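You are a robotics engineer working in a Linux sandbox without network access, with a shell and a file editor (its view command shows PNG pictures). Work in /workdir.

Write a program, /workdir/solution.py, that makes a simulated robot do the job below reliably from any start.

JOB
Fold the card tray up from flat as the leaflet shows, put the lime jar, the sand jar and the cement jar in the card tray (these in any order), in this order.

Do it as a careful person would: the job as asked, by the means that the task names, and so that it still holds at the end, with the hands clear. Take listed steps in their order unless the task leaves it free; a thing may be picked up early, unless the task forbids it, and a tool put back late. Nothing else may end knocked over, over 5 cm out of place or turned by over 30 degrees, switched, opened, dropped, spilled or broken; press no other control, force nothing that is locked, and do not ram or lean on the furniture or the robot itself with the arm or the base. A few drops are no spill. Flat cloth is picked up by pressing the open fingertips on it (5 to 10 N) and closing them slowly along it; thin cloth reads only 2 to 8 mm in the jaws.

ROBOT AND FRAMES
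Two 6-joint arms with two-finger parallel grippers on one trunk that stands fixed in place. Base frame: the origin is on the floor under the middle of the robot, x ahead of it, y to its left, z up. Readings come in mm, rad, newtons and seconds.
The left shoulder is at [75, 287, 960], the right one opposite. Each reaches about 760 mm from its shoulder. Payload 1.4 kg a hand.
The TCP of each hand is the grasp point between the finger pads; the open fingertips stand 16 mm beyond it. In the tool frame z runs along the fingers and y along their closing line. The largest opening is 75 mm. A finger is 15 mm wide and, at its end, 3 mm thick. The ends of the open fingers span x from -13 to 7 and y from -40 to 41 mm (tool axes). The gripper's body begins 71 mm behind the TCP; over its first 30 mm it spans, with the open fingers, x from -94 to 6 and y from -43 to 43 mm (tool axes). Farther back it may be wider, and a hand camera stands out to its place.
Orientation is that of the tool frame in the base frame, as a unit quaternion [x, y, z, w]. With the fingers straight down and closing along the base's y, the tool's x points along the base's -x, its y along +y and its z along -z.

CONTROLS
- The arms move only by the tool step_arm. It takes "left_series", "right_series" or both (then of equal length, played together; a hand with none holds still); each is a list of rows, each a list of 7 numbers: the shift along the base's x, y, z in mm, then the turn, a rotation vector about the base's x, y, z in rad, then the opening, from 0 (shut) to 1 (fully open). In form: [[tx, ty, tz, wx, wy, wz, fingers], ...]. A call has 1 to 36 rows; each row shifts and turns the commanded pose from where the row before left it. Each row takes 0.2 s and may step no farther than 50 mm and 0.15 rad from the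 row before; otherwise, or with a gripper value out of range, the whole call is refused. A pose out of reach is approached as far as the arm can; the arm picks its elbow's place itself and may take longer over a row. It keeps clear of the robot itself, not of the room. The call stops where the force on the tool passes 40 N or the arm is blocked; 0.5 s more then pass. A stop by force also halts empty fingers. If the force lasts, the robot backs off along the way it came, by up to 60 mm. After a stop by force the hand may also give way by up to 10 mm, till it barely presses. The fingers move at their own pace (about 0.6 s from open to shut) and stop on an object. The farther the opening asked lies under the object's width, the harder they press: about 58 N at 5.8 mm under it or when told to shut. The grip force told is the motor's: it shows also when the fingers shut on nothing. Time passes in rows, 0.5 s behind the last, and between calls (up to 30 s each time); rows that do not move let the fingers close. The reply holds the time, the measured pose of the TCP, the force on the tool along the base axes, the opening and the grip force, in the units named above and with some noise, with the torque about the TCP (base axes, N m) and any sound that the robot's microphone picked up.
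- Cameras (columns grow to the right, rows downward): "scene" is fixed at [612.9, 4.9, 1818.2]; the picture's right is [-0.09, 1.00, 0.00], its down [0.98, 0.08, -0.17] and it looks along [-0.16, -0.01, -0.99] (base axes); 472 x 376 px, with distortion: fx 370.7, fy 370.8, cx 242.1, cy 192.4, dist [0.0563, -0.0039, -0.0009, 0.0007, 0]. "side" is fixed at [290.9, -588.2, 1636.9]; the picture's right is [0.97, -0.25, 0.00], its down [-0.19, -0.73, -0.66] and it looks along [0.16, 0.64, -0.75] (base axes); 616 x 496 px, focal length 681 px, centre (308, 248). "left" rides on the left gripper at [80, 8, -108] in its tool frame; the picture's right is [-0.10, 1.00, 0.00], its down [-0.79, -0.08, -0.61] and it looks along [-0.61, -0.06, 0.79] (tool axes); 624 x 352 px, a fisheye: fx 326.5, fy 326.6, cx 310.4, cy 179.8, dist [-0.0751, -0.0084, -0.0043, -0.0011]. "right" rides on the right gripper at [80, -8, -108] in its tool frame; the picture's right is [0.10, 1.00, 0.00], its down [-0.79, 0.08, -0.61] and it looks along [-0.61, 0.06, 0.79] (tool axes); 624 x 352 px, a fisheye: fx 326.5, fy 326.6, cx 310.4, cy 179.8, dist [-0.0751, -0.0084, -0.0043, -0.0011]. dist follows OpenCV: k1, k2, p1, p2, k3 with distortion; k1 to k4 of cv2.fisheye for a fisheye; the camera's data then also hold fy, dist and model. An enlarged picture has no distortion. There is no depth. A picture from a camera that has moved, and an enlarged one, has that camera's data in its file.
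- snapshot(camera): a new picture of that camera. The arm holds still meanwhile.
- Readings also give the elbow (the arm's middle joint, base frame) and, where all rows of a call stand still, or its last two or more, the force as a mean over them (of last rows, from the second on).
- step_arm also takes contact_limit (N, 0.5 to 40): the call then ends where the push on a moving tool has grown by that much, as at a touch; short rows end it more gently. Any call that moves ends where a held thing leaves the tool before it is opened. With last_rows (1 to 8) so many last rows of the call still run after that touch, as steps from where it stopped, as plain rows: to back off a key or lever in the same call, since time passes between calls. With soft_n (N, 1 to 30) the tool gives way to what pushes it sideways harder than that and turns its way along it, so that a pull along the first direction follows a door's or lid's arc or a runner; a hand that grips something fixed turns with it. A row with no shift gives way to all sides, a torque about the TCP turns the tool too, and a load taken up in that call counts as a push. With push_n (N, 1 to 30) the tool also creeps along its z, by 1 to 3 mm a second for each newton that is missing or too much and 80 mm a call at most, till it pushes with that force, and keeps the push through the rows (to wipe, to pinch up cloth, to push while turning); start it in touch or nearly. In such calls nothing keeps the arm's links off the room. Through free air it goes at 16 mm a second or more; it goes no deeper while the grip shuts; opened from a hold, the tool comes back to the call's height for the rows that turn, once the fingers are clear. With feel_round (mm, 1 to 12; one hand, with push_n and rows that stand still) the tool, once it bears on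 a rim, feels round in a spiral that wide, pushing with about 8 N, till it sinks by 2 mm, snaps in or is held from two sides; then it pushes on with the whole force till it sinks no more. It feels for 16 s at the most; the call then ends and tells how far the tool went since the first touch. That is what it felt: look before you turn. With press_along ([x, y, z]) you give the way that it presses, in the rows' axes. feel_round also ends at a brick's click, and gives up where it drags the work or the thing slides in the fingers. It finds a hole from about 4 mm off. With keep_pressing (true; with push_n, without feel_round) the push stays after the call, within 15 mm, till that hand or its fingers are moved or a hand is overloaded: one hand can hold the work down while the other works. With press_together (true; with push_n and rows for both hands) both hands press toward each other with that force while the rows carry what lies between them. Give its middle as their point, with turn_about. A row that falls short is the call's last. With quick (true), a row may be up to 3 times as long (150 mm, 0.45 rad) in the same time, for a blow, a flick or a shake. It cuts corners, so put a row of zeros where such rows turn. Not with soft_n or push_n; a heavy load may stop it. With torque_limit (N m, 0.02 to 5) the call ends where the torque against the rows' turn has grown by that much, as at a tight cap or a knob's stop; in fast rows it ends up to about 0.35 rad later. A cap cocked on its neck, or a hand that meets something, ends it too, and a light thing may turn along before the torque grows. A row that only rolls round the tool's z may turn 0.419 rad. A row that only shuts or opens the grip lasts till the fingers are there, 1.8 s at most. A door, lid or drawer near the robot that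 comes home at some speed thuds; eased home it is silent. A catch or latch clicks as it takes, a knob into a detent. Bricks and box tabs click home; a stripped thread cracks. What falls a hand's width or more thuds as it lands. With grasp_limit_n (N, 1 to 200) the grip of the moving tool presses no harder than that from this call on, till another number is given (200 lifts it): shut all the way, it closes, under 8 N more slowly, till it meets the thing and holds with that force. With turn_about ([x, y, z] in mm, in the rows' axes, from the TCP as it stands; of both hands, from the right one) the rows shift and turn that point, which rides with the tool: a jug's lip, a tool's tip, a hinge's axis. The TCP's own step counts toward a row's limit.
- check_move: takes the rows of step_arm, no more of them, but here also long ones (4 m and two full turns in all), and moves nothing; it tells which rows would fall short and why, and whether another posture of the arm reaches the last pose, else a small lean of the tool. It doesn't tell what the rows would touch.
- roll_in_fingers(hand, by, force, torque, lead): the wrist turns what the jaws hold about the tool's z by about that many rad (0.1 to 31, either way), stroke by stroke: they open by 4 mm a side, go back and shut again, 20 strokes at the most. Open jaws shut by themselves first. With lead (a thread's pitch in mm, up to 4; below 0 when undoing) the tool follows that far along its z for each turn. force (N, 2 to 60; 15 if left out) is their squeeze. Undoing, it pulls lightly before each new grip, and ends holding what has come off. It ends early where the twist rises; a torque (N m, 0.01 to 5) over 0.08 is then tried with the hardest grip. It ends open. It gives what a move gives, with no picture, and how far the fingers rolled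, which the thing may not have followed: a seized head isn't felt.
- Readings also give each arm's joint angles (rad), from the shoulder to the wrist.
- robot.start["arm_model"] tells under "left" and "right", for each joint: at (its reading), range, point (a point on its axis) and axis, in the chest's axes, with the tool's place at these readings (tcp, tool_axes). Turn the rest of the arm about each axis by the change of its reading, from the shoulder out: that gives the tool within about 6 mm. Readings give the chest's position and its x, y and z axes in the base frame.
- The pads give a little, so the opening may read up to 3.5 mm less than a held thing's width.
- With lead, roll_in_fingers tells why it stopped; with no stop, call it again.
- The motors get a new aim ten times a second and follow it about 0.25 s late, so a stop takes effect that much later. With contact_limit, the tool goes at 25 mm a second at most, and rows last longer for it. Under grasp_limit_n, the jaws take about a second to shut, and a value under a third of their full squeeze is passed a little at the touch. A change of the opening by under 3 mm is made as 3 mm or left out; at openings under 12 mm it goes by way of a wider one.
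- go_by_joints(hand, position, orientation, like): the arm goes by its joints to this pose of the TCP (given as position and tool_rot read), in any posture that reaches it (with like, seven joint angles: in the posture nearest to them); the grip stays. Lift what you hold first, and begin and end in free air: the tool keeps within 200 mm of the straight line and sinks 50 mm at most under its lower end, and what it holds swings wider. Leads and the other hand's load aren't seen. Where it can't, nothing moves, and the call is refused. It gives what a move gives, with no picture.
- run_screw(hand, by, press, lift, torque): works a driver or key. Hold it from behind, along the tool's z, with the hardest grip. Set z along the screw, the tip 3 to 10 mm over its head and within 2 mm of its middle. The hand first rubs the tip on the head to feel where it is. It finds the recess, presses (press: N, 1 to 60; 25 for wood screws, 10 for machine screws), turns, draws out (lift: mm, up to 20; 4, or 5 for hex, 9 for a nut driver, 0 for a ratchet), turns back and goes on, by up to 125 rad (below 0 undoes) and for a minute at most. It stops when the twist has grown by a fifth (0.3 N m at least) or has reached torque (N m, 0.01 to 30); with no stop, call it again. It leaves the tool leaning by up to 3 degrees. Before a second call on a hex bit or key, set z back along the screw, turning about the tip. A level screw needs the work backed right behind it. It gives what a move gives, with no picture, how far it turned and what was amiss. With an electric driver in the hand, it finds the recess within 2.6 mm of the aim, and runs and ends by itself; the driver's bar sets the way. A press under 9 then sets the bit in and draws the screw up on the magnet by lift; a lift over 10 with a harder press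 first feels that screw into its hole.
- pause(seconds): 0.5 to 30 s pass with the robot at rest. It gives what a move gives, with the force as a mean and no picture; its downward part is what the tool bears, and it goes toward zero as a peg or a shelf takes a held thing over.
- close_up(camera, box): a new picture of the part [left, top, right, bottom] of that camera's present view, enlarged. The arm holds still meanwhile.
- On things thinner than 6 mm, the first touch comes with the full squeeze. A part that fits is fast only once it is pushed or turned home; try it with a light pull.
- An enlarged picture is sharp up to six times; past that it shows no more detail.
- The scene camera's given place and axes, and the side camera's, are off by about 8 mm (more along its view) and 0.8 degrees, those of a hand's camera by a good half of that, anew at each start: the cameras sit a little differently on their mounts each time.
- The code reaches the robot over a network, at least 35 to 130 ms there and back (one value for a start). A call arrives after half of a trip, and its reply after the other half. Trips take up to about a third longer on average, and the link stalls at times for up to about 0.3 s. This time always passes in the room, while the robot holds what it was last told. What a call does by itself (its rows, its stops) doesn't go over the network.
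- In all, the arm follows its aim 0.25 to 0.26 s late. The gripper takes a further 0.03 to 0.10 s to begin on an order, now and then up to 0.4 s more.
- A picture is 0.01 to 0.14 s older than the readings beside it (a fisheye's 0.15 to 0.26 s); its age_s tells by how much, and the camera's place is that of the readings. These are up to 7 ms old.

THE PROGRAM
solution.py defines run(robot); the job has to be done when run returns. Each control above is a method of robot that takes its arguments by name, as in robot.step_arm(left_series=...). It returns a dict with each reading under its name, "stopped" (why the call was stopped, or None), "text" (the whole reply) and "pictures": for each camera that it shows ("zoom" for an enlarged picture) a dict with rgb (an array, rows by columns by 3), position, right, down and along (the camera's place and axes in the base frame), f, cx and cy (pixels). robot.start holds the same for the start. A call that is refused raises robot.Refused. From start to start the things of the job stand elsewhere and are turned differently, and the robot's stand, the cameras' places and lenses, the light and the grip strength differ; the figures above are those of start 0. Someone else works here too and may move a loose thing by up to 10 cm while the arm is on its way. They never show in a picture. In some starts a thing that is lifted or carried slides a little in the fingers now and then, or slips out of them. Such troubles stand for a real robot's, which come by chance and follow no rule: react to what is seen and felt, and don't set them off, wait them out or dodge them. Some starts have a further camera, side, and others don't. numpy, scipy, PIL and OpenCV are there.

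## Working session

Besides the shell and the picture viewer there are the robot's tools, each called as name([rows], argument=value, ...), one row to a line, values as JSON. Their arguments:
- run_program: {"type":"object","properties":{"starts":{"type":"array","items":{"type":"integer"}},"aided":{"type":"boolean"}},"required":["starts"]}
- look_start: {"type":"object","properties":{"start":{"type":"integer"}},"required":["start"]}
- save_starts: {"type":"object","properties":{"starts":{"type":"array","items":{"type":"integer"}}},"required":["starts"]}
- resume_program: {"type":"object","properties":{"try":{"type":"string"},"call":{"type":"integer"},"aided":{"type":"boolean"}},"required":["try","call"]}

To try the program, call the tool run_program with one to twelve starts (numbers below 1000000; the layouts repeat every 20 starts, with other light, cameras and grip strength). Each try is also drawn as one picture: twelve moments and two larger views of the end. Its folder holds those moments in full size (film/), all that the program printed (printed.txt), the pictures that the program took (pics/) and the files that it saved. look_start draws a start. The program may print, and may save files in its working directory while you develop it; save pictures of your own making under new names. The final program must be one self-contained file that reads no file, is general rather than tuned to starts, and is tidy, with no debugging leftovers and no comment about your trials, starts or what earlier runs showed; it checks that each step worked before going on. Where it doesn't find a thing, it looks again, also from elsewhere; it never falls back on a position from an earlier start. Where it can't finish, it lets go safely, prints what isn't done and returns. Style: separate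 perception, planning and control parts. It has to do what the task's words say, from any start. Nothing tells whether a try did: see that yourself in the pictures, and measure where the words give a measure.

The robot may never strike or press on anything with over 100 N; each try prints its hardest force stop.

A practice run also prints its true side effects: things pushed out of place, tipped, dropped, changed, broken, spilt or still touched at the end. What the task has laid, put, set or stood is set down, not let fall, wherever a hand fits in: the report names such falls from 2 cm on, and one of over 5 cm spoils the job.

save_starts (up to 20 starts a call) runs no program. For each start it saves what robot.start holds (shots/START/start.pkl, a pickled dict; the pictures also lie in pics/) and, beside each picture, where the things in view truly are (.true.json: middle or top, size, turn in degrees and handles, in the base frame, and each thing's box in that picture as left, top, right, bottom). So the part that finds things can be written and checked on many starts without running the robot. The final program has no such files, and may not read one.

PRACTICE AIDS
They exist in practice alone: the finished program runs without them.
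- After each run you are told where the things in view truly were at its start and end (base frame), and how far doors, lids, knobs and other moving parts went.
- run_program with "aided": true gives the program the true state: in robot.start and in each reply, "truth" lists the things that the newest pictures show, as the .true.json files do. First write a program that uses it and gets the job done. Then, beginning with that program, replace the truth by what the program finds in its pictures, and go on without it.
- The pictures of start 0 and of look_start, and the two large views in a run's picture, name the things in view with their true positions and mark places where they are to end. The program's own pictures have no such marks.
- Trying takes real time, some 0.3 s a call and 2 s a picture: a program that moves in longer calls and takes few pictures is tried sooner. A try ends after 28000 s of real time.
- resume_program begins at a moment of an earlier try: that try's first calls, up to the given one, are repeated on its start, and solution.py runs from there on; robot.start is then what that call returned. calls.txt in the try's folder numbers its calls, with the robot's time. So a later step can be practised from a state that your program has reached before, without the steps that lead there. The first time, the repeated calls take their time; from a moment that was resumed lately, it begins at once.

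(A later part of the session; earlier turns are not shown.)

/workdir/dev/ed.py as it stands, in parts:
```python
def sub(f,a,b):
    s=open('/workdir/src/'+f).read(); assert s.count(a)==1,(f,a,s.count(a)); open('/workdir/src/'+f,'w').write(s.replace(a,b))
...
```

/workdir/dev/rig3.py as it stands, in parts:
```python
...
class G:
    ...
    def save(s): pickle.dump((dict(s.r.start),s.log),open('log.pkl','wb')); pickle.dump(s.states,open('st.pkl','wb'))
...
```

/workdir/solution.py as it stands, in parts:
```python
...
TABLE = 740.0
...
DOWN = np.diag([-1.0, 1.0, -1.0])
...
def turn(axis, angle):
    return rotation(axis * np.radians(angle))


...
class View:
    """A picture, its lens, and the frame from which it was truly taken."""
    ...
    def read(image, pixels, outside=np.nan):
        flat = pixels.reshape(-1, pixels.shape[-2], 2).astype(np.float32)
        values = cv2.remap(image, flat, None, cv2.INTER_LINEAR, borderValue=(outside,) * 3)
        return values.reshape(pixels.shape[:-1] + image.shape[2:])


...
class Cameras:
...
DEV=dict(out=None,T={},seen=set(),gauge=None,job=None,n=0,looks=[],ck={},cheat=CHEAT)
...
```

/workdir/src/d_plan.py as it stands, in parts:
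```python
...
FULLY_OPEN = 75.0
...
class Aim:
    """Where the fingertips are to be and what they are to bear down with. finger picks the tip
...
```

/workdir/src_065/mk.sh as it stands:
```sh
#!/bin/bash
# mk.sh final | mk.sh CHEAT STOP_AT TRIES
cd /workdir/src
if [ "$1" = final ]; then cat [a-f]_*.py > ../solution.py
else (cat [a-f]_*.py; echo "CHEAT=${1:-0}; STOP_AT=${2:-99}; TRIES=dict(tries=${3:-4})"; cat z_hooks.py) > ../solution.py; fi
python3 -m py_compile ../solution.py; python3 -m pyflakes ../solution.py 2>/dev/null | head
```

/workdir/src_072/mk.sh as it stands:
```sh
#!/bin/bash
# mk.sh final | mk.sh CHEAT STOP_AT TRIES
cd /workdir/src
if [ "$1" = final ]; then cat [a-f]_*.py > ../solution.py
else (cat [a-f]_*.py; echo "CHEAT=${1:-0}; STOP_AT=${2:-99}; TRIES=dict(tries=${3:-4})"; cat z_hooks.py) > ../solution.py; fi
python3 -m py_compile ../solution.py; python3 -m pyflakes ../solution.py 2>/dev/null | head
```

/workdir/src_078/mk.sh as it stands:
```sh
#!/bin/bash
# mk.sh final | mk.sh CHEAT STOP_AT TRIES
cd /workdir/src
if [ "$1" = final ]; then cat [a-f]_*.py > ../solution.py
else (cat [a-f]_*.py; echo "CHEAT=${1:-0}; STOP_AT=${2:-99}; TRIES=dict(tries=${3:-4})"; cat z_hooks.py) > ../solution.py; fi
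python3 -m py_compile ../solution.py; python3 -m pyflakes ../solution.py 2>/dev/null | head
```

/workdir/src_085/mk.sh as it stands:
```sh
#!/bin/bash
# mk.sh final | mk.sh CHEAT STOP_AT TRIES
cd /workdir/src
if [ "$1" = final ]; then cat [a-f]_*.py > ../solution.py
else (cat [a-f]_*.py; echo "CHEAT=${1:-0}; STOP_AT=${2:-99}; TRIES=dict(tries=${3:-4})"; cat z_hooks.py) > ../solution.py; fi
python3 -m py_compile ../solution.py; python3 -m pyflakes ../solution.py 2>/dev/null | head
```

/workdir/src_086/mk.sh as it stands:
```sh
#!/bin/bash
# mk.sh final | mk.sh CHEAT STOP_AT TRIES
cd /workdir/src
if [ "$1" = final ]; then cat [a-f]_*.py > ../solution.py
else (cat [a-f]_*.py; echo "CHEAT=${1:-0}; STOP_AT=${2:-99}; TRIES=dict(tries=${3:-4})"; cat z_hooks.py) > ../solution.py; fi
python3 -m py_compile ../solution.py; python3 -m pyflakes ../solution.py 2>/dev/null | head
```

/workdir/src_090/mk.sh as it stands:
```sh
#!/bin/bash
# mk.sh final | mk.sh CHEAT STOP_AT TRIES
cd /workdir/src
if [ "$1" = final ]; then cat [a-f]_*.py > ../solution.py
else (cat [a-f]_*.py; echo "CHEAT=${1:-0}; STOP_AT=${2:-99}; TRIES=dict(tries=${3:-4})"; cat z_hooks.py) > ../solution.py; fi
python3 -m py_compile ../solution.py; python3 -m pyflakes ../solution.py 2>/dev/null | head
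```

```bash
cd /workdir; cat src/c_see2.py; grep -n "def searching_aims" -A14 src/d_plan.py; cat src/z_hooks.py | head -60
```

```text
def find_flat_blank(view, guess, camera_spread):
    """The blank near this guess, or None. Its known outline also corrects the view's frame."""
    tray, edges = fit_edges(view, search_place(view, guess, span=32, swing=6), (20, 20, 5), camera_spread)
    return tray if len(edges.points) >= max(100, 0.6 * edges.looked_for) else None


def find_tray(view, guesses, span, creases):
    """The tray, as the best of these guesses fits within span mm of its place, or None. creases
    names those that may have changed, each with the angles to try."""
    frame, fits = view.frame, []
    for guess in guesses:
        view.frame = frame
        tray = search_place(view, guess, span, swing=span / 8)
        for name, angles in creases.items():
            tray = search_fold(view, tray, name, angles)
        fold_spread = {name: 4.0 for name in [*tray.loose_creases, *creases]}
        tray, edges = fit_edges(view, tray, (10, 10, 3), (0, 0, 1.5, 0.2, 0.2, 0), fold_spread)
        enough = 0.6 if tray.distance_to(guess) > 10 else 0.45
        if len(edges.points) >= max(25, enough * edges.looked_for):
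            fits.append((2 * len(edges.points) - edges.looked_for, tray))
    return max(fits, key=lambda fit: fit[0])[1] if fits else None


def find_fingertips(views, model):
    """The open fingertips in the hand's camera: their places on the tool and their pixels.
    They are the only dark thing there that stays put in all the views."""
    steady = np.median([view.rgb.max(-1) for view in views], 0).astype(np.float32)
    tips, zoom = np.array([[6, -39.3, 15.5], [6, 39.3, 15.5]]), 8
    pixels = []
    for expected in views[0].pixels(tips, model.mount):
        left, top = expected.astype(int) - 40
        patch = cv2.resize(steady[top:top + 90, left:left + 80], None, fx=zoom, fy=zoom,
                           interpolation=cv2.INTER_CUBIC)
        dark = (patch < np.percentile(patch, (8, 65)).mean()).astype(np.uint8)
        _, labels, stats, _ = cv2.connectedComponentsWithStats(dark)
        rows, columns = np.nonzero(labels == 1 + stats[1:, cv2.CC_STAT_AREA].argmax())
        column = columns[rows < rows.min() + 2.5 * zoom].mean() + 0.5
        pixels.append((left + column / zoom - 0.5, top + rows.min() / zoom - 0.5))
    plausible = norm(np.array(pixels) - views[0].pixels(tips, model.mount), axis=1) < 25
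    return tips[plausible], np.array(pixels)[plausible]


@dataclass
class Sighting:
    """The flat blank's edges as a hand's camera saw them at these joint angles."""
    view: View
    edges: Edges
    q: np.ndarray
    heading: np.ndarray


def fit_arm(model, tray, sightings, fingertips=None):
    """Sets the model's errors so that it explains the sightings; gives the misfit in pixels."""
    torques = [model.weight_torques(seen.q) for seen in sightings]
    points = [tray.place(seen.edges.points, seen.edges.owners) for seen in sightings]

    def errors_of(scaled):
        return model.USUAL_ERRORS + scaled.reshape(5, 6) * model.ERROR_SPREAD

    def misfits(errors):
        mount = model.true_mount(errors)
        for seen, torque, placed in zip(sightings, torques, points):
            frame = model.true_tool(seen.q, errors, torque, seen.heading) @ mount
            yield ((seen.view.pixels(placed, frame) - seen.edges.pixels) * seen.edges.normals).sum(1)

    def residuals(scaled):
        errors = errors_of(scaled)
        parts = [0.4 * misfit for misfit in misfits(errors)] + [scaled]
        if fingertips is not None:
            placed = sightings[0].view.pixels(fingertips[0], model.true_mount(errors))
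            parts.append((placed - fingertips[1]).ravel() / 0.15)
        return np.concatenate(parts)

    start = ((model.errors - model.USUAL_ERRORS) / model.ERROR_SPREAD).ravel()
    model.errors = errors_of(least_squares(residuals, start, method='lm', ftol=1e-4).x)
    return np.array([np.sqrt(np.mean(misfit ** 2)) for misfit in misfits(model.errors)])


def settle_arm(model, tray, sightings, views):
    """Fits the model to the fingertips as well, without the worst sighting if that stands out.
    Tells whether the sightings agree."""
    fingertips = find_fingertips(views, model)
    misfits = fit_arm(model, tray, sightings, fingertips)
    if misfits.max() > 2.5:
        worst = sightings[misfits.argmax()]
        misfits = fit_arm(model, tray, [seen for seen in sightings if seen is not worst], fingertips)
    return misfits.max() < 3.5


def from_above(view, image, xs, ys, height):
    """The image as a map of the level plane at this height over the table; rows run along x."""
    grid = np.stack(np.meshgrid(xs, ys, [TABLE + height], indexing='ij'), -1)[:, :, 0]
    return view.read(image, view.pixels(grid))


# Each lid's log(red / green) and log(green / blue), beyond those of the table.
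LID_COLOURS = {'lime': (0.62, 0.06), 'sand': (0.14, 0.62), 'cement': (-0.24, -0.29)}
SPOKES = np.array([(cosd(angle), sind(angle), 0) for angle in range(0, 360, 6)])
LID = Frame((JAR_HEIGHT - LID_HEIGHT / 2) * Z)
STANDING, LEANING, LYING = (30, 30, 2, 0, 0, 0), (30, 30, 1, 8, 8, 0), (30, 30, 0.3, 0, 0, 10)
LID_GRID = np.mgrid[-32:33:2, -32:33:2].transpose(1, 2, 0)


def lid_likeness(view, name):
    """About 1 where the picture has this lid's colour, and 0 on the table and on card."""
    colour = -np.diff(np.log(cv2.GaussianBlur(view.rgb, (0, 0), 0.5) + 8))
    colour -= np.median(colour[view.grey >= np.percentile(view.grey, 75)], 0)
    a, b = np.divide(LID_COLOURS[name], norm(LID_COLOURS[name]) ** 2)
    return np.fmax(0, colour @ (a, b) - 1.2 * np.abs(colour @ (-b, a))).astype(np.float32)


def jar_outline(view, jar, low, high):
    """The outline of a jar's part between two heights: points on the jar, their pixels and the
    outward normals in the picture. An end that is only grazed shows no clear rim."""
    eye = jar.inverse()(view.frame.pos)
    facing = SPOKES @ eye > JAR_RADIUS
    parts = [(JAR_RADIUS * spoke + height * Z, Z, spoke)
             for spoke in SPOKES[facing != np.roll(facing, 1)] for height in np.arange(low + 2, high, 2)]
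    for height, end, end_shows in ((high, Z, eye[2] > high), (low, -Z, eye[2] < low == 0)):
        if not end_shows or abs(eye[2] - height) > 0.6 * norm(eye[:2]):
            parts += [(JAR_RADIUS * spoke + height * Z, np.cross(Z, spoke), end if shows else spoke)
                      for spoke, shows in zip(SPOKES, facing) if shows != end_shows]
    points, tangents, outward = np.transpose(parts, (1, 0, 2))
    pixels = view.pixels(jar(points))
    along, out = (view.pixels(jar(points + step)) - pixels for step in (tangents, outward))
    normals, lengths = along[:, ::-1] * (1, -1), norm(along, axis=1)
    normals *= (np.sign((normals * out).sum(1)) / (lengths + 1e-9))[:, None]
    keep = lengths > 0.4 * lengths.max()
    return points[keep], pixels[keep], normals[keep]


def fit_lid(view, likeness, guess, spread):
    """Fits a jar's frame to its lid's outline, within about spread (three shifts, three turns) of
    the guess; the colour may bleed a little. Gives it and the share of that outline which fits."""
    def adjusted(scaled):
        return (guess @ LID).nudged(scaled[:6] * spread) @ LID.inverse()

    scaled = np.zeros(7)
    for reach in (0.45, 0.3, 0.2, 0.15):
        points, spots, normals = jar_outline(view, adjusted(scaled), JAR_HEIGHT - LID_HEIGHT, JAR_HEIGHT)
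        size = np.ptp(spots, axis=0).max() / 2
        offsets = np.linspace(-1, 1, 41) * (reach * size + 2)
        values = view.read(likeness, spots[:, None] + offsets[:, None] * normals[:, None])
        drops = np.fmax(0, values[:, :-1] - values[:, 1:])
        drops *= np.abs(offsets[:-1] - offsets[drops.argmax(1), None]) < 2
        weights, clear = drops ** 2 + 1e-12, drops.sum(1) > 0.2
        edge = spots + normals * (weights @ (offsets[:-1] + offsets[1:]) / 2 / weights.sum(1))[:, None]

        def residuals(values):
            misfit = ((view.pixels(adjusted(values)(points)) - edge) * normals).sum(1)
            return np.r_[(misfit + 0.15 * values[6]) * clear, values]

        fit = least_squares(residuals, scaled, loss='soft_l1', xtol=1e-3)
        scaled = fit.x
    return adjusted(scaled), np.mean(clear & (np.abs(fit.fun[:-7]) < 1 + size / 40))


def body_contrast(view, jar):
    """From 0 to 1, how clearly the picture has an edge all round the jar's glass."""
    _, spots, normals = jar_outline(view, jar, 0, JAR_HEIGHT - LID_HEIGHT)
    offsets = np.linspace(-0.08, 0.08, 9) * np.ptp(spots, axis=0).max()
    grey = np.log(view.read(view.grey, spots[:, None] + offsets[:, None] * normals[:, None]) + 8)
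    return np.clip(np.nan_to_num(np.ptp(grey, axis=1)) / 0.12, 0, 1).mean()


def best_match(view, likeness, near, span, level, shapes):
    """Of these shapes, given by how far each point of LID_GRID lies outside them, the one that the
    picture shows best at this level: its number and its place."""
    xs, ys = (np.arange(at - span, at + span, 2.0) for at in near[:2])
    plan, matches = np.nan_to_num(from_above(view, likeness, xs, ys, level)), []
    for beyond in shapes:
        inside, around = beyond < -1, (3 < beyond) & (beyond < 9)
        matches.append(cv2.filter2D(plan, -1, inside / inside.sum() - 0.5 * around / around.sum()))
    number, row, column = np.unravel_index(np.argmax(matches), np.shape(matches))
    return number, xs[row], ys[column]


def find_standing_jar(view, name, near, span, spread=STANDING):
    """A jar that leans is given as upright under its lid."""
    likeness = lid_likeness(view, name)
    _, x, y = best_match(view, likeness, near, span, 64, [norm(LID_GRID, axis=-1) - JAR_RADIUS])
    jar, share = fit_lid(view, likeness, Frame((x, y, TABLE + DISH_FLOOR)), spread)
    foot = jar(LID.pos) - LID.pos
    fits = share > 0.6 and abs(foot[2] - TABLE - DISH_FLOOR) < 15 and jar.rot[2, 2] > cosd(40)
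    return Frame(foot) if fits else None


def find_lying_jar(view, name, near, span):
    """From above its lid is a bar; the glass lies on whichever side of that has the clearer outline."""
    likeness, turns = lid_likeness(view, name), [turn(Z, yaw) for yaw in range(0, 180, 15)]
    bars = [(np.abs(LID_GRID @ rot[:2, :2]) - (LID_HEIGHT / 2, JAR_RADIUS)).max(-1) for rot in turns]
    number, x, y = best_match(view, likeness, near, span, 34, bars)
    lids = [Frame((x, y, TABLE + JAR_RADIUS + 1), turn(Z, half) @ turns[number] @ turn(V, 90))
            for half in (0, 180)]
    jars, shares = zip(*[fit_lid(view, likeness, lid @ LID.inverse(), LYING) for lid in lids])
    return max(jars, key=lambda jar: body_contrast(view, jar)) if max(shares) > 0.78 else None


def find_jar(view, name, near, span):
    """The frame of the jar with this lid, within span mm of near, or None."""
    return find_standing_jar(view, name, near, span) or find_lying_jar(view, name, near, span)


def find_jar_again(view, name, jar):
    """Seen at a slant, standing and lying lids look alike, so the jar is taken to be as it was."""
    if stands(jar):
        return (find_standing_jar(view, name, jar.pos, 140)
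                or find_standing_jar(view, name, jar.pos, 140, LEANING))
    jar, share = fit_lid(view, lid_likeness(view, name), jar, LYING)
    return jar if share > 0.45 else None


def find_clutter(view, tray, jars):
    """The points behind the flat blank, apart from the jars' dish, where the table is not bare."""
    xs, ys = np.arange(tray.x, 640, 2.0), np.arange(-150, 560, 2.0)
    grey = np.log(cv2.GaussianBlur(from_above(view, view.grey, xs, ys, 0), (0, 0), 1.2) + 5)
    slope = np.hypot(*np.gradient(grey))
    rows, columns = np.nonzero(slope > 0.015)
    points = np.c_[xs[rows], ys[columns]]
    u = tray.frame.inverse()(np.c_[points, np.zeros(len(points))])[:, 0]
    keep = u > WALL_HINGE + WALL_HEIGHT + 14
    for jar in jars:
        keep &= norm(points - jar.pos[:2], axis=1) > 95
    return points[keep]


85:def searching_aims(sv):
86-    """High over this hand's half of the table, in the base frame."""
87-    return [Aim(np.array([x, sv * y, TABLE + 210]), turn(V, 10) @ DOWN, FULLY_OPEN)
88-            for x, y in ((310, 20), (300, 170), (420, 170))]
89-
90-
91-def across(sv, tilt, lean=0.0):
92-    """Jaws that close across the tray, for the hand at end sv: tilted out over that end, with
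93-    its camera outside, and leaning toward the robot."""
94-    return turn(V, -lean) @ turn(U, -sv * tilt) @ turn(Z, -sv * 90) @ DOWN
95-
96-
97-def calibration_aims(model, sv, tray, q, count=12):
98-    """Varied postures from which this hand's camera sees the flat blank."""
99-    choices = []


# ---------------- development hooks
import pickle, glob, traceback, sys, time
DEV=dict(out=None,T={},seen=set(),gauge=None,job=None,n=0,looks=[],ck={},cheat=CHEAT)
SHORT={('wall',-1):('F','front wall'),('wall',1):('B','back wall')}
for _sv,_s in((-1,'right'),(1,'left')):
    for _su,_t in((-1,'front'),(1,'back')): SHORT['ear',_su,_sv]=(_s[0]+_t[0]+'e',f'{_s} {_t} ear')
    for _k,_t in(('outer','outer wall'),('top','wall top'),('inner','inner wall')): SHORT[_k,_sv]=(_s[0]+_k[0],f'{_s} {_t}')
def say(*a): __builtins__['print'](*a,file=DEV['out'],flush=True) if isinstance(__builtins__,dict) else __builtins__.print(*a,file=DEV['out'],flush=True)
def print(*a): say('##',DEV['n'],*[str(x)[:170] for x in a])
def true_folds(): return {k:DEV['T']['card tray '+n]['now'] for k,(s,n) in SHORT.items() if 'card tray '+n in DEV['T']}
def true_tray():
    t=DEV['T'].get('card tray')
    if not t: return None
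    f=Frame.on_table(*t['centre'][:2],t['yaw']+90)
    if DEV['gauge']: f=DEV['gauge']@f
    return Tray(f.pos[0],f.pos[1],np.degrees(np.arctan2(f.rot[1,0],f.rot[0,0])),true_folds())
def fstr(f,mark=False): return ' '.join(f"{SHORT[k][0]}={f[k]:.0f}{'?' if mark and 'card tray '+SHORT[k][1] not in DEV['seen'] else ''}" for k in SHORT if abs(f.get(k,0))>=2.5)
I=lambda x: str(np.round(x).astype(int).tolist()).replace(' ','')
_call=Link.call
def call(self,control,**k):
    r=_call(self,control,**k); DEV['n']+=1
    for t in r.get('truth',[]): DEV['T'][t['name']]=t
    DEV['seen']={t['name'] for t in r.get('truth',[])}
    for l in r['text'].split('\n'):
        if l.startswith('heard') or 'out of reach' in l: say('  !',DEV['n'],l[:200])
    if r['stopped']: say('  ! STOP',DEV['n'],r['stopped'][:110])
    if r.get('pictures'): DEV['pic']=list(r['pictures'].values())[-1]
    return r
Link.call=call
_play=Arm.play
def play(self,rows,**k):
    try: _play(self,rows,**k)
    finally:
        f=sys._getframe(1)
        while f.f_code.co_name in('move','hover','set_jaws','stroke','park','press_again','play','rise','push'): f=f.f_back
        j=DEV['job']; fr=j.tray.frame if j.tray else BASE; inv=fr.inverse(); a=self.aim.placed(inv); m=inv(self.tool(self.aim.offset)); t=true_tray()
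        if f.f_code.co_name not in('calibrate','look','withdraw','find_blank','survey','fill','start_afresh'):
            say(' .',DEV['n'],f.f_code.co_name,self.name[0],I(m),'d'+I(m-a.tip),'F'+I(-inv.rot@self.link.readings[self.name+'_ft_force']),f'w{self.width:.1f}/{self.grip_force:.0f}',
                *(['| tray',I([*inv(t.frame.pos)[:2],t.yaw-j.tray.yaw,DEV['T']['card tray']['tilt']]),fstr(t.folds,True)] if t and j.tray else []))
Arm.play=play
_find=find_tray
def find_tray(view,gs,span,creases):
    t=true_tray(); f0=view.frame; r=_find(view,gs,span,creases); tray=gs[0]
    DEV['looks'].append(dict(n=DEV['n'],pic=DEV['pic'],frame=(f0.pos,f0.rot),prior=vars(tray),guesses=[vars(g) for g in gs],span=span,creases=creases,true=vars(t) if t else None,seen=DEV['seen'],got=vars(r) if r else None))
    say('L',DEV['n'],'None' if r is None else f"{I([r.x,r.y,r.yaw])} {fstr(r.folds)}",*([] if not t else ['| err',np.round([r.x-t.x,r.y-t.y,r.yaw-t.yaw],1) if r else I([t.x,t.y,t.yaw]),fstr(t.folds,True)]))
    if DEV['cheat'] and t:
        r=r if r and np.hypot(r.x-t.x,r.y-t.y)<6 else t
        return r.folded({k:v for k,v in t.folds.items() if 'card tray '+SHORT[k][1] in DEV['seen']})
    return r
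_fit=fit_arm
def fit_arm(model,tray,s,tips=None):
    r=_fit(model,tray,s,tips)
    if tips is not None:
        pickle.dump(dict(model={k:(v.pos,v.rot) if isinstance(v,Frame) else v for k,v in vars(model).items()},tray=vars(tray),true=DEV['T'].get('card tray'),tips=tips,lens=[getattr(s[0].view,k) for k in('model','dist','focal','centre')],
            s=[(vars(x.edges),x.q,x.heading) for x in s]),open('cal_%s.pkl'%('l' if model.points[0,1]>0 else 'r'),'wb'))
    if tips is not None: say('cal',len(s),np.round(r,1),'tips',len(tips[0]),'zero',np.round(model.errors[0],1),'mount',np.round(model.errors[1],1),'sh',np.round(model.errors[3],1))
    return r
def jerr(name,r):
```

```bash
cd /workdir; ls runs/098_start211 runs/098_start211/pics | tail -30; tail -30 solution.py | cut -c1-200; sed -n 60,123p src/z_hooks.py | cut -c1-220
```

```text
210_left.json
210_left.png
214_zoom.json
214_zoom.png
217_left.json
217_left.png
224_zoom.json
224_zoom.png
228_right.json
228_right.png
235_right.json
235_right.png
241_right.json
241_right.png
252_zoom.json
252_zoom.png
255_left.json
255_left.png
260_zoom.json
260_zoom.png
264_left.json
264_left.png
267_zoom.json
267_zoom.png
271_right.json
271_right.png
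276_right.json
276_right.png
283_right.json
283_right.png
            DEV['i']=i
            say('==',DEV['n'],step[0],'t',job.link.readings['t'])
            if i>=4: DEV['ck'][DEV['n']]=(key(job.link.readings),pack(job,i))
            if i>=STOP_AT: break
            ok=job.attempt(*step,**TRIES)
            if ok and i in(0,1) and 'card tray' in DEV['T']:
                DEV['gauge']=None; DEV['gauge']=job.tray.frame@true_tray().frame.inverse(); say('gauge',np.round(job.tray.frame.pos-DEV['T']['card tray']['centre'],1),round(job.tray.yaw-DEV['T']['card
            if i==3 and ok: say('spots',*[I(job.bench.spot(*a)) for a in((400,job.tray.y,305),(350,130,332),(390,60,200))],{I(v) for v in job.bench.jar_places})
            if not ok: say('FAILED',step[0]); break
        else: say('DONE',DEV['n'],job.link.readings['t'])
    except Exception: say('CRASH',traceback.format_exc()[-900:])
    pickle.dump(DEV['looks'],open('looks.pkl','wb')); pickle.dump(DEV['ck'],open('ck.pkl','wb'))
def pack(job,i):
    import io
    class P(pickle.Pickler):
        def persistent_id(s,o): return 'robot' if o is job.link.robot else ('cls',o.__name__) if isinstance(o,type) and globals().get(o.__name__) is o and o.__module__==Job.__module__ else None
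    b=io.BytesIO(); P(b).dump((job,i,{k:DEV[k] for k in('T','gauge','n')})); return b.getvalue()
def unpack(b,robot):
    import io
    class Q(pickle.Unpickler):
        def persistent_load(s,p): return robot if p=='robot' else globals()[p[1]]
    return Q(io.BytesIO(b)).load()
_run=run
def run(robot):
    # staged test: on these starts every scene picture is washed out
    _over=Cameras.overhead
    def overhead(self,*a):
        v=_over(self,*a); p=dict(DEV['pic']); p['rgb']=np.full_like(p['rgb'],254)-np.random.randint(0,2,p['rgb'].shape).astype(p['rgb'].dtype); return View(p,v.frame)
    if np.median(robot.start['pictures']['scene']['rgb'])<190: Cameras.overhead=overhead
    _run(robot)
def jerr(name,r):
    t=DEV['T'].get(name+' jar')
    return ('None' if r is None else I(middle(r))+('' if stands(r) else ' lying %.0f'%np.degrees(np.arctan2(*r.rot[1::-1,2]))),'' if not t or r is None or not DEV['gauge'] else np.round(middle(r)-DEV['gauge'](t['centre']
_jar=find_jar; _again=find_jar_again
def find_jar(view,name,near,span):
    r=_jar(view,name,near,span); t=DEV['T'].get(name+' jar')
    if r is None or not stands(r) or t and t['tilt']>3: say('J',DEV['n'],name,*jerr(name,r))
    return r
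def find_jar_again(view,name,jar):
    r=_again(view,name,jar); say('J',DEV['n'],name,*jerr(name,r)); return r
_plan=plan_transfer
def plan_transfer(model,q,jar,others,tray,places):
    t=_plan(model,q,jar,others,tray,places); r=t.grasp.rot; roll=np.degrees(np.arctan2(-r[0,1],r[1,1])); z=turn(Z,-roll)@r[:,2]
    say('P',DEV['n'],I([roll,np.degrees(np.arctan2(z[0],-z[2])),(t.entry.tip-t.grasp.tip)@r[:,1],clearance(t.entry.placed(jar),tray,others)]),'to',I(tray.frame.inverse()(t.target.pos) if stands(jar) else middle(t.target)
    return t
key=lambda r: np.r_[r['t'],r['left_position'],r['right_position']]
def mark(name):
    f=getattr(Job,name)
    def g(self,*a):
        say('=',DEV['n'],name,*a); DEV['ck'][DEV['n']]=(key(self.link.readings),pack(self,(DEV['i'],name,a))); return f(self,*a)
    setattr(Job,name,g)
mark('close_end')
def run(robot):
    DEV['out']=open('out.txt','w'); np.set_printoptions(linewidth=200,suppress=True); first=0
    if robot.start['t']>0:
        best=min(((np.abs(k-key(robot.start)).max(),b) for f in glob.glob('/workdir/runs/*/ck.pkl') for k,b in pickle.load(open(f,'rb')).values()),key=lambda x:x[0])
        say('resumed',best[0]); job,first,dev=unpack(best[1],robot); DEV.update(dev)
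        for a in job.arms.values(): a.__dict__.setdefault('opening',a.aim.width)
        job.__dict__.setdefault('doubts',[]); job.__dict__.setdefault('held_wall',('wall',-1))
        job.__dict__.setdefault('set_down',set()); job.__dict__.setdefault('mishaps',[])
        if 'jars' in vars(job.bench): job.bench.jar_places=[np.r_[v[:2],744] for v in job.bench.jars.values()]
    else: job=Job(robot)
    DEV['job']=job
    for t in robot.start.get('truth',[]): DEV['T'][t['name']]=t
    try:
        if 'EXP' in globals(): EXP(job); first=99
        if isinstance(first,tuple):
            DEV['i'],name,a=first; first=DEV['i']+1
            try: getattr(job,name)(*a)
            except Trouble as e: print(e); job.let_go(); first=DEV['i'] if TRIES['tries']>1 else 99; job.start_afresh()
        for i,step in enumerate(job.steps()):
            if i<first: continue
            DEV['i']=i
            say('==',DEV['n'],step[0],'t',job.link.readings['t'])
            if i>=4: DEV['ck'][DEV['n']]=(key(job.link.readings),pack(job,i))
            if i>=STOP_AT: break
            ok=job.attempt(*step,**TRIES)
            if ok and i in(0,1) and 'card tray' in DEV['T']:
                DEV['gauge']=None; DEV['gauge']=job.tray.frame@true_tray().frame.inverse(); say('gauge',np.round(job.tray.frame.pos-DEV['T']['card tray']['centre'],1),round(job.tray.yaw-DEV['T']['card tray']['yaw']-90,1)
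            if i==3 and ok: say('spots',*[I(job.bench.spot(*a)) for a in((400,job.tray.y,305),(350,130,332),(390,60,200))],{I(v) for v in job.bench.jar_places})
            if not ok: say('FAILED',step[0]); break
        else: say('DONE',DEV['n'],job.link.readings['t'])
    except Exception: say('CRASH',traceback.format_exc()[-900:])
    pickle.dump(DEV['looks'],open('looks.pkl','wb')); pickle.dump(DEV['ck'],open('ck.pkl','wb'))
def pack(job,i):
    import io
    class P(pickle.Pickler):
        def persistent_id(s,o): return 'robot' if o is job.link.robot else ('cls',o.__name__) if isinstance(o,type) and globals().get(o.__name__) is o and o.__module__==Job.__module__ else None
    b=io.BytesIO(); P(b).dump((job,i,{k:DEV[k] for k in('T','gauge','n')})); return b.getvalue()
def unpack(b,robot):
    import io
    class Q(pickle.Unpickler):
        def persistent_load(s,p): return robot if p=='robot' else globals()[p[1]]
    return Q(io.BytesIO(b)).load()
```

```bash
cd /workdir; python3 -c "
from PIL import Image
ims=[Image.open(f'runs/098_start211/pics/{n}_right.png') for n in (271,276,283)]
W=Image.new('RGB',(624*2,352*2))
for i,m in enumerate(ims): W.paste(m,((i%2)*624,(i//2)*352))
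W.save('dev/tmp.png')"
```

```text
(no output)
```

View /workdir/dev/tmp.png

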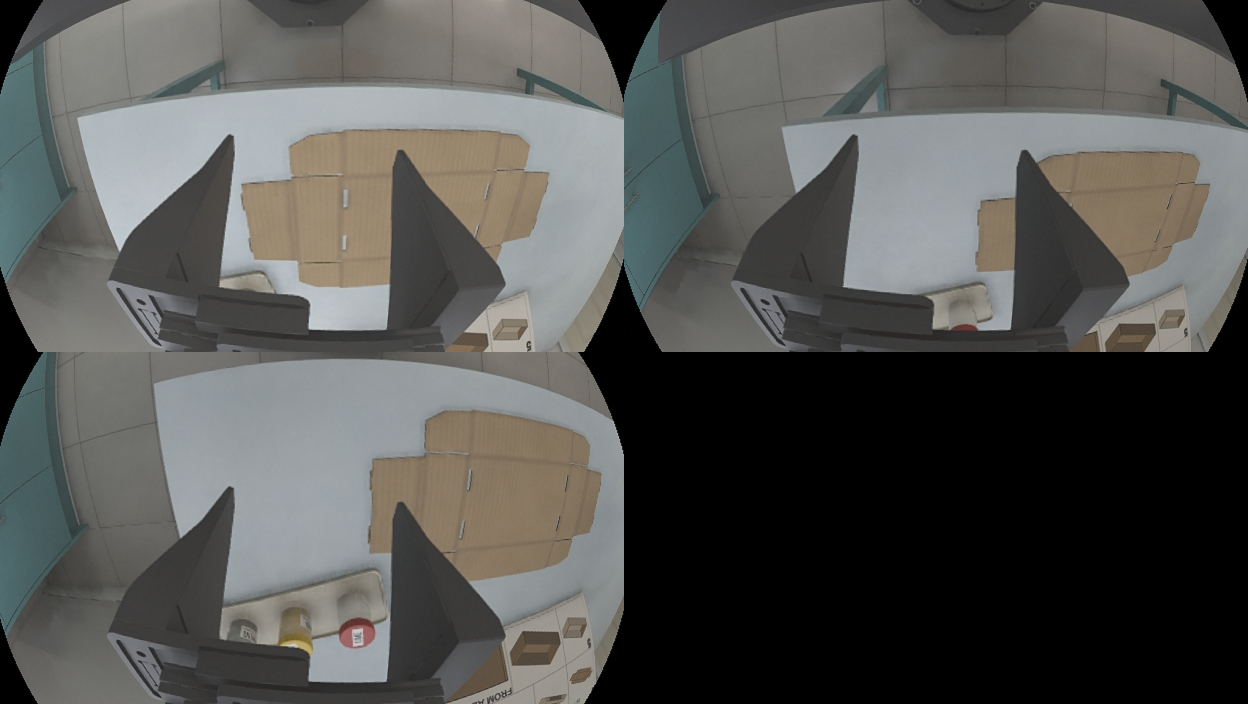

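```bash
cd /workdir; cp -r src src_098; cat > /tmp/e.py <<'E'
exec(open('dev/ed.py').read())
sub('src/d_plan.py','''    return [Aim(np.array([x, sv * y, TABLE + 210]), turn(V, 10) @ DOWN, FULLY_OPEN)
            for x, y in ((310, 20), (300, 170), (420, 170))]''','''    return [Aim(np.array([x, sv * y, TABLE + 210]), turn(V, -lean) @ DOWN, FULLY_OPEN)
            for x, y, lean in ((310, 20, -10), (300, 170, -10), (420, 170, -10), (500, 240, 15))]''')
E
cat dev/ed.py | head -20; python3 /tmp/e.py; grep -n "def searching_aims" -A5 src/d_plan.py; bash src/mk.sh 0 99 4; cat >> solution.py <<'E'
_run=run
def run(robot):
    _over=Cameras.overhead
    def overhead(self,*a):
        v=_over(self,*a); p=dict(DEV['pic']); p['rgb']=np.full_like(p['rgb'],254)-np.random.randint(0,2,p['rgb'].shape).astype(p['rgb'].dtype); return View(p,v.frame)
    Cameras.overhead=overhead
    _run(robot)
E
```

```text
def sub(f,a,b):
    s=open('/workdir/src/'+f).read(); assert s.count(a)==1,(f,a,s.count(a)); open('/workdir/src/'+f,'w').write(s.replace(a,b))
def between(f,a,z,b):
    s=open('/workdir/src/'+f).read(); assert s.count(a)==1,(f,a,s.count(a)); i=s.index(a); j=s.index(z,i+1) if z else len(s); open('/workdir/src/'+f,'w').write(s[:i]+b+s[j:])
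85:def searching_aims(sv):
86-    """High over this hand's half of the table, in the base frame."""
87-    return [Aim(np.array([x, sv * y, TABLE + 210]), turn(V, 10) @ DOWN, FULLY_OPEN)
88-            for x, y in ((310, 20), (300, 170), (420, 170))]
89-
90-Traceback (most recent call last):
  File "/tmp/e.py", line 2, in <module>
    sub('src/d_plan.py','''    return [Aim(np.array([x, sv * y, TABLE + 210]), turn(V, 10) @ DOWN, FULLY_OPEN)
    ~~~^^^^^^^^^^^^^^^^^^^^^^^^^^^^^^^^^^^^^^^^^^^^^^^^^^^^^^^^^^^^^^^^^^^^^^^^^^^^^^^^^^^^^^^^^^^^^^^^^^^^^^^
                for x, y in ((310, 20), (300, 170), (420, 170))]''','''    return [Aim(np.array([x, sv * y, TABLE + 210]), turn(V, -lean) @ DOWN, FULLY_OPEN)
                ^^^^^^^^^^^^^^^^^^^^^^^^^^^^^^^^^^^^^^^^^^^^^^^^^^^^^^^^^^^^^^^^^^^^^^^^^^^^^^^^^^^^^^^^^^^^^^^^^^^^^^^^^^^^^^^^^^^^^^^^^^^^^^^^^^^^^^^^^^^^^
                for x, y, lean in ((310, 20, -10), (300, 170, -10), (420, 170, -10), (500, 240, 15))]''')
                ^^^^^^^^^^^^^^^^^^^^^^^^^^^^^^^^^^^^^^^^^^^^^^^^^^^^^^^^^^^^^^^^^^^^^^^^^^^^^^^^^^^^^^^^^
  File "<string>", line 2, in sub
FileNotFoundError: [Errno 2] No such file or directory: '/workdir/src/src/d_plan.py'
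```

```bash
cd /workdir; sed -i "s#src/d_plan.py#d_plan.py#" /tmp/e.py; python3 /tmp/e.py; grep -n "def searching_aims" -A5 src/d_plan.py; bash src/mk.sh 0 99 4; cat >> solution.py <<'E'
_run=run
def run(robot):
    _over=Cameras.overhead
    def overhead(self,*a):
        v=_over(self,*a); p=dict(DEV['pic']); p['rgb']=np.full_like(p['rgb'],254)-np.random.randint(0,2,p['rgb'].shape).astype(p['rgb'].dtype); return View(p,v.frame)
    Cameras.overhead=overhead
    _run(robot)
E
cat src/e_ctl.py
```

```text
85:def searching_aims(sv):
86-    """High over this hand's half of the table, in the base frame."""
87-    return [Aim(np.array([x, sv * y, TABLE + 210]), turn(V, -lean) @ DOWN, FULLY_OPEN)
88-            for x, y, lean in ((310, 20, -10), (300, 170, -10), (420, 170, -10), (500, 240, 15))]
89-
90-
# ======================================================================================
# Control: the arms and the cameras
# ======================================================================================

NO_GRIP_LIMIT = 200


class Stopped(Trouble):
    """The robot ended a move early."""


class Link:
    """Calls to the robot, and the newest of its readings."""

    def __init__(self, robot):
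        self.robot, self.readings, self.clicks = robot, dict(robot.start), 0

    def call(self, control, **arguments):
        try:
            reply = getattr(self.robot, control)(**arguments)
        except self.robot.Refused as refusal:
            raise Trouble(f'{control} was refused: {refusal}') from refusal
        self.readings.update(reply)
        heard = [line for line in reply['text'].splitlines() if line.startswith('heard')]
        self.clicks += sum(line.count('click') for line in heard)
        return reply


class Arm:
    """Moves one hand through aims. The joints are soft, so a force is made by commanding the
    pose that lies as far beyond the aim as the joints give under that force."""

    def __init__(self, link, sv):
        self.link, self.sv, self.name = link, sv, HAND_AT[sv]
        self.model, self.other = ArmModel(link.robot.start, self.name), None
        self.command, self.opening = self.model.chain(self.joints)[0], self.width
        self.drop_aim()

    @property
    def joints(self):
        return np.array(self.link.readings[self.name + '_joint angles'])[self.model.JOINTS]

    @property
    def width(self):
        return self.link.readings[self.name + '_width']

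    @property
    def grip_force(self):
        return self.link.readings[self.name + '_finger_force']

    @property
    def tool(self):
        return self.model.true_tool(self.joints - self.model.FLEX * self.torques)

    @property
    def holds_card(self):
        return 1.2 < self.width < 2 * CARD

    @property
    def holds_jar(self):
        return abs(self.width - 2 * JAR_RADIUS) < 7 and self.grip_force > 8

    def drop_aim(self):
        """The next move starts from where the hand is, whatever it was aiming at."""
        self.q, self.heading, self.torques = self.joints, np.zeros(6), np.zeros(6)
        self.aim = Aim(self.tool((-1, 0, 16)), self.tool.rot, self.width)
        if self.opening == 0 and self.width < 8:
            self.aim = self.aim.but(width=0.0)

    def can_reach(self, frame, aims):
        return posture_for(self.model, aims, frame, self.q) is not None

    def move(self, frame, aims, step=35.0, turn_step=0.13, hold=0, **options):
        model, plan = self.model, []
        aim, q, heading = self.aim, self.q, self.heading
        for goal in aims:
            for aim in aim.way_to(goal.placed(frame), step, turn_step):
                last_q, (q, _) = q, model.solve(aim.tool, q)
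                heading = np.clip(heading + (q - last_q) / np.radians(0.2), -1, 1)
                tool, points, axes = model.chain(q)
                torques = np.cross(axes, tool(aim.offset) - points) @ aim.force / 1000 + axes @ aim.moment
                give = torques / model.STIFFNESS + model.FLEX * torques + model.STICKING * heading
                plan.append((model.chain(q + give)[0], aim.width if aim.grip is None else aim.grip))
        self.aim, self.q, self.heading, self.torques = aim, q, heading, torques
        self.play(plan + plan[-1:] * hold, **options)

    def play(self, plan, holding=False, **options):
        """Sends (command, opening) pairs. Card that glides out of the jaws ends a call like a
        dropped thing; unless it is meant to be holding on, the move goes on from there."""
        while plan:
            rows, reached = [], []
            for number, (command, opening) in enumerate(plan):
                shift = command.pos - self.command.pos
                twist = rotation_vector(command.rot @ self.command.rot.T)
                parts = int(np.ceil(max(1e-9, norm(shift) / 49, norm(twist) / 0.149)))
                if len(rows) + parts > 36:
                    break
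                row = [*shift / parts, *twist / parts, np.clip(opening / FULLY_OPEN, 0, 1)]
                rows += [[float(value) for value in row]] * parts
                reached += [number + 1] * parts
                self.command, self.opening = command, opening
            reply = self.link.call('step_arm', **{self.name + '_series': rows}, **options)
            glided = re.search(r'row (\d+).*left the tool', reply['stopped'] or '')
            short = 'out of reach' in reply['text']
            for arm in (self, self.other) if reply['stopped'] else (self,) * short:
                arm.command = arm.model.chain(arm.joints)[0]
            if glided and not holding:
                reached = reached[:int(glided[1])]
                self.other.press_again()
            elif reply['stopped'] or short:
                self.drop_aim()
                raise Stopped(reply['stopped'] or f'the {self.name} arm fell short')
            plan = plan[reached[-1]:]

    def push(self, frame, aims, **options):
        """A move that may as well end early, where the card resists too much."""
        try:
            self.move(frame, aims, **options)
        except Stopped:
            self.other.press_again()

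    def press_again(self):
        """A stop of either hand takes both commands back to where the hands are."""
        aim, self.aim = self.aim, self.aim.but(force=NOTHING)
        if aim.force.any():
            self.move(BASE, [aim])

    def hover(self, frame, aims, **options):
        """Moves through free air and comes to rest; the next move makes up for the sag there."""
        try:
            self.move(frame, aims, **options)
        except Stopped:
            if options.get('holding'):
                raise
            self.other.press_again()
            self.move(frame, aims[-1:], **{**options, 'step': 10})
        for _ in range(5):
            before = self.joints
            self.link.call('pause', seconds=0.5)
            if np.abs(self.joints - before).max() < 0.004:
                break
        self.command = self.model.chain(self.joints + self.model.STICKING * self.heading)[0]

    def set_jaws(self, width, rows=3, **options):
        self.aim = self.aim.for_finger(0).but(width=width, grip=None)
        self.play([(self.command, width)] * rows, **options)

    def rise(self):
        """Straight up till it is clear of the tray, then up and a little toward its shoulder."""
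        height = self.aim.tip[2] - TABLE
        if height < 120:
            clear = self.aim.shifted(max(0, 85 - height) * Z)
            home = (self.model.points[0] - clear.tip) * (1, 1, 0)
            pull = np.clip(norm(home) - 380, 0, 40) * home / norm(home)
            self.hover(BASE, [clear, clear.shifted(pull + (TABLE + 125 - clear.tip[2]) * Z)], step=20)

    def withdraw(self):
        """Opens and rises from wherever it is, whatever it was pressing with."""
        opening = np.clip(self.width + 20, 40, FULLY_OPEN)
        for _ in range(3):
            self.drop_aim()
            try:
                self.move(BASE, [self.aim.but(width=opening)], hold=3, grasp_limit_n=NO_GRIP_LIMIT)
                return self.rise()
            except Trouble:
                continue

    def park(self):
        if norm(self.aim.tip - park_aim(self.sv).tip) > 1:
            self.rise()
            self.hover(BASE, [park_aim(self.sv)], step=45)


class Cameras:
    def __init__(self, link):
        self.link, self.correction = link, Frame()
        self.scene = View(link.robot.start['pictures']['scene'])

    def in_hand(self, arm):
        picture = self.link.call('snapshot', camera=arm.name)['pictures'][arm.name]
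        return View(picture, arm.tool @ arm.model.true_mount())

    def overhead(self, x=None, y=None, span=None):
        """The scene camera's whole view, or a close-up of span mm round (x, y)."""
        if span is None:
            picture = self.link.call('snapshot', camera='scene')['pictures']['scene']
        else:
            ring = [(x + span * cosd(a), y + span * sind(a), TABLE + 30) for a in range(0, 360, 30)]
            pixels = np.clip(self.scene.pixels(ring), 0, self.scene.grey.shape[::-1])
            box = [int(edge) for edge in (*pixels.min(0), *pixels.max(0))]
            picture = self.link.call('close_up', camera='scene', box=box)['pictures']['zoom']
        return View(picture, self.correction @ camera_frame(picture))
```

run_program(starts=[211], aided=true)

```text
start 211: the program ran to its end; ended at 1193 s after 713 calls; force stops 1, the hardest at 40 N; side effects: none; picture: runs/099_start211/film.png
truly, at the start (base frame, mm): card tray middle [465.0, 130.0, 741.0], turned -90.0 degrees; lime jar middle [606.0, -122.0, 777.0], turned -166.0 degrees; card tray inside top [469.0, 130.0, 743.0], turned -90.0 degrees; sand jar middle [626.0, -201.0, 777.0], turned -166.0 degrees; cement jar middle [646.0, -280.0, 777.0], turned -166.0 degrees; card tray front wall middle [369.0, 130.0, 741.0], turned to 0.0 degrees (shut 90.0, open 0.0); card tray left front ear middle [371.0, 265.0, 741.0], turned to 0.0 degrees (shut 90.0, open 0.0); card tray right inner wall middle [465.0, -72.0, 741.0], turned to 0.0 degrees (shut 90.0, open 0.0); card tray left outer wall middle [465.0, 268.0, 741.0], turned to 0.0 degrees (shut 90.0, open 0.0); card tray right front ear middle [371.0, -5.0, 741.0], turned to 0.0 degrees (shut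 90.0, open 0.0); card tray right wall top middle [465.0, -40.0, 741.0], turned to 0.0 degrees (shut 90.0, open 0.0); card tray left wall top middle [465.0, 300.0, 741.0], turned to 0.0 degrees (shut 90.0, open 0.0); card tray right outer wall middle [465.0, -8.0, 741.0], turned to 0.0 degrees (shut 90.0, open 0.0); card tray left inner wall middle [465.0, 332.0, 741.0], turned to 0.0 degrees (shut 90.0, open 0.0); card tray back wall middle [561.0, 130.0, 741.0], turned to 0.0 degrees (shut 90.0, open 0.0); card tray left back ear middle [559.0, 265.0, 741.0], turned to 0.0 degrees (shut 90.0, open 0.0)
truly, at the end (base frame, mm): card tray middle [396.0, 55.0, 741.0], turned -98.0 degrees; lime jar middle [381.0, 9.0, 776.0], turned -121.0 degrees; card tray inside top [400.0, 54.0, 743.0], turned -98.0 degrees; sand jar middle [409.0, 51.0, 776.0], turned -121.0 degrees; cement jar middle [397.0, 105.0, 776.0], turned -76.0 degrees; card tray left wall top middle [411.0, 159.0, 800.0], turned to 79.9 degrees (shut 90.0, open 0.0); card tray left front ear middle [375.0, 164.0, 769.0], turned to 89.6 degrees (shut 90.0, open 0.0); card tray left outer wall middle [412.0, 162.0, 771.0], turned to 89.6 degrees (shut 90.0, open 0.0); card tray left inner wall middle [411.0, 155.0, 772.0], turned to 99.3 degrees (shut 90.0, open 0.0); card tray left back ear middle [448.0, 153.0, 770.0], turned to 89.6 degrees (shut 90.0, open 0.0)
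truly, parts that move: card tray front wall turns from 90 (shut) to 0 (open) degrees: 0 at the start, 0 to 121.9 on the way, 89.9 at the end; card tray left front ear turns from 90 (shut) to 0 (open) degrees: 0 at the start, 0 to 153.4 on the way, 89.6 at the end; card tray right inner wall turns from 90 (shut) to 0 (open) degrees: 0 at the start, -0.1 to 101.7 on the way, 96.8 at the end; card tray left outer wall turns from 90 (shut) to 0 (open) degrees: 0 at the start, 0 to 90.4 on the way, 89.6 at the end; card tray right front ear turns from 90 (shut) to 0 (open) degrees: 0 at the start, 0 to 145.9 on the way, 89.6 at the end; card tray right wall top turns from 90 (shut) to 0 (open) degrees: 0 at the start, -0.1 to 82.7 on the way, 82.5 at the end; card tray left wall top turns from 90 (shut) to 0 (open) degrees: 0 at the start, -0.1 to 87.4 on the way, 79.9 at the end; card tray right outer wall turns from 90 (shut) to 0 (open) degrees: 0 at the start, 0 to 91.6 on the way, 89.6 at the end
```

```bash
cd /workdir; grep -E "^(==|##|DONE|FAILED|CRASH|J |gauge)" runs/099_start211/out.txt | cut -c1-150 | head -70; bash src/mk.sh final; wc -l solution.py; awk 'length>108' solution.py | wc -l
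```

```text
== 0 find the blank t 0.0
gauge [-16.4  33.9  -1. ] 7.9
== 13 calibrate the left arm t 16.2
gauge [12.  12.2 -1. ] 7.9
== 64 calibrate the right arm t 88.7
== 111 survey the table t 148.2
J 121 lime None  
J 121 cement None  
J 121 sand None  
J 126 lime None  
J 126 cement None  
J 126 sand None  
J 131 lime None  
J 131 cement None  
J 131 sand None  
J 136 cement None  
J 136 sand None  
== 142 fold up the back wall t 191.2
== 223 fold up the front wall t 339.8
== 288 make up the right end t 459.4
== 350 make up the left end t 599.9
== 415 put the jars in the tray t 737.6
J 430 lime None  
J 430 cement None  
J 430 sand None  
J 437 lime None  
J 437 cement None  
J 437 sand None  
J 442 lime None  
J 442 cement None  
J 442 sand None  
J 448 cement None  
J 458 lime [650,-89,776] [-1.6 -1.  -0.5] 
J 461 lime [649,-89,776] [-2.1 -1.3 -0.9] 
J 489 lime None  
J 489 cement None  
J 489 sand None  
J 495 lime None  
J 495 cement None  
J 495 sand None  
J 500 cement None  
J 500 sand None  
J 506 cement None  
J 506 sand None  
J 518 sand [682,-165,776] [-0.6 -1.2 -0.8] 
J 521 sand [681,-165,777] [-0.8 -1.2 -0.3] 
J 546 lime None  
J 546 cement None  
J 546 sand None  
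J 552 lime [392,151,763] lying -38 [-19.1  46.  -12.5] 
J 552 cement None  
J 557 cement None  
J 562 cement None  
## 570 moving the lime jar: no grasp reaches this jar
J 585 lime None  
J 585 cement None  
J 585 sand None  
J 591 lime None  
J 591 cement None  
J 598 cement None  
J 604 cement None  
J 614 lime [410,106,776] [-1.6  0.7  0.1] 
J 617 lime [409,102,780] [-2.1 -2.4  3.5] 
J 643 lime None  
J 643 cement None  
J 643 sand None  
J 648 cement None  
J 654 cement None  
J 659 cement None  
J 671 cement [712,-242,778] [-1.2 -3.2  0.7] 
1782 solution.py
0
```

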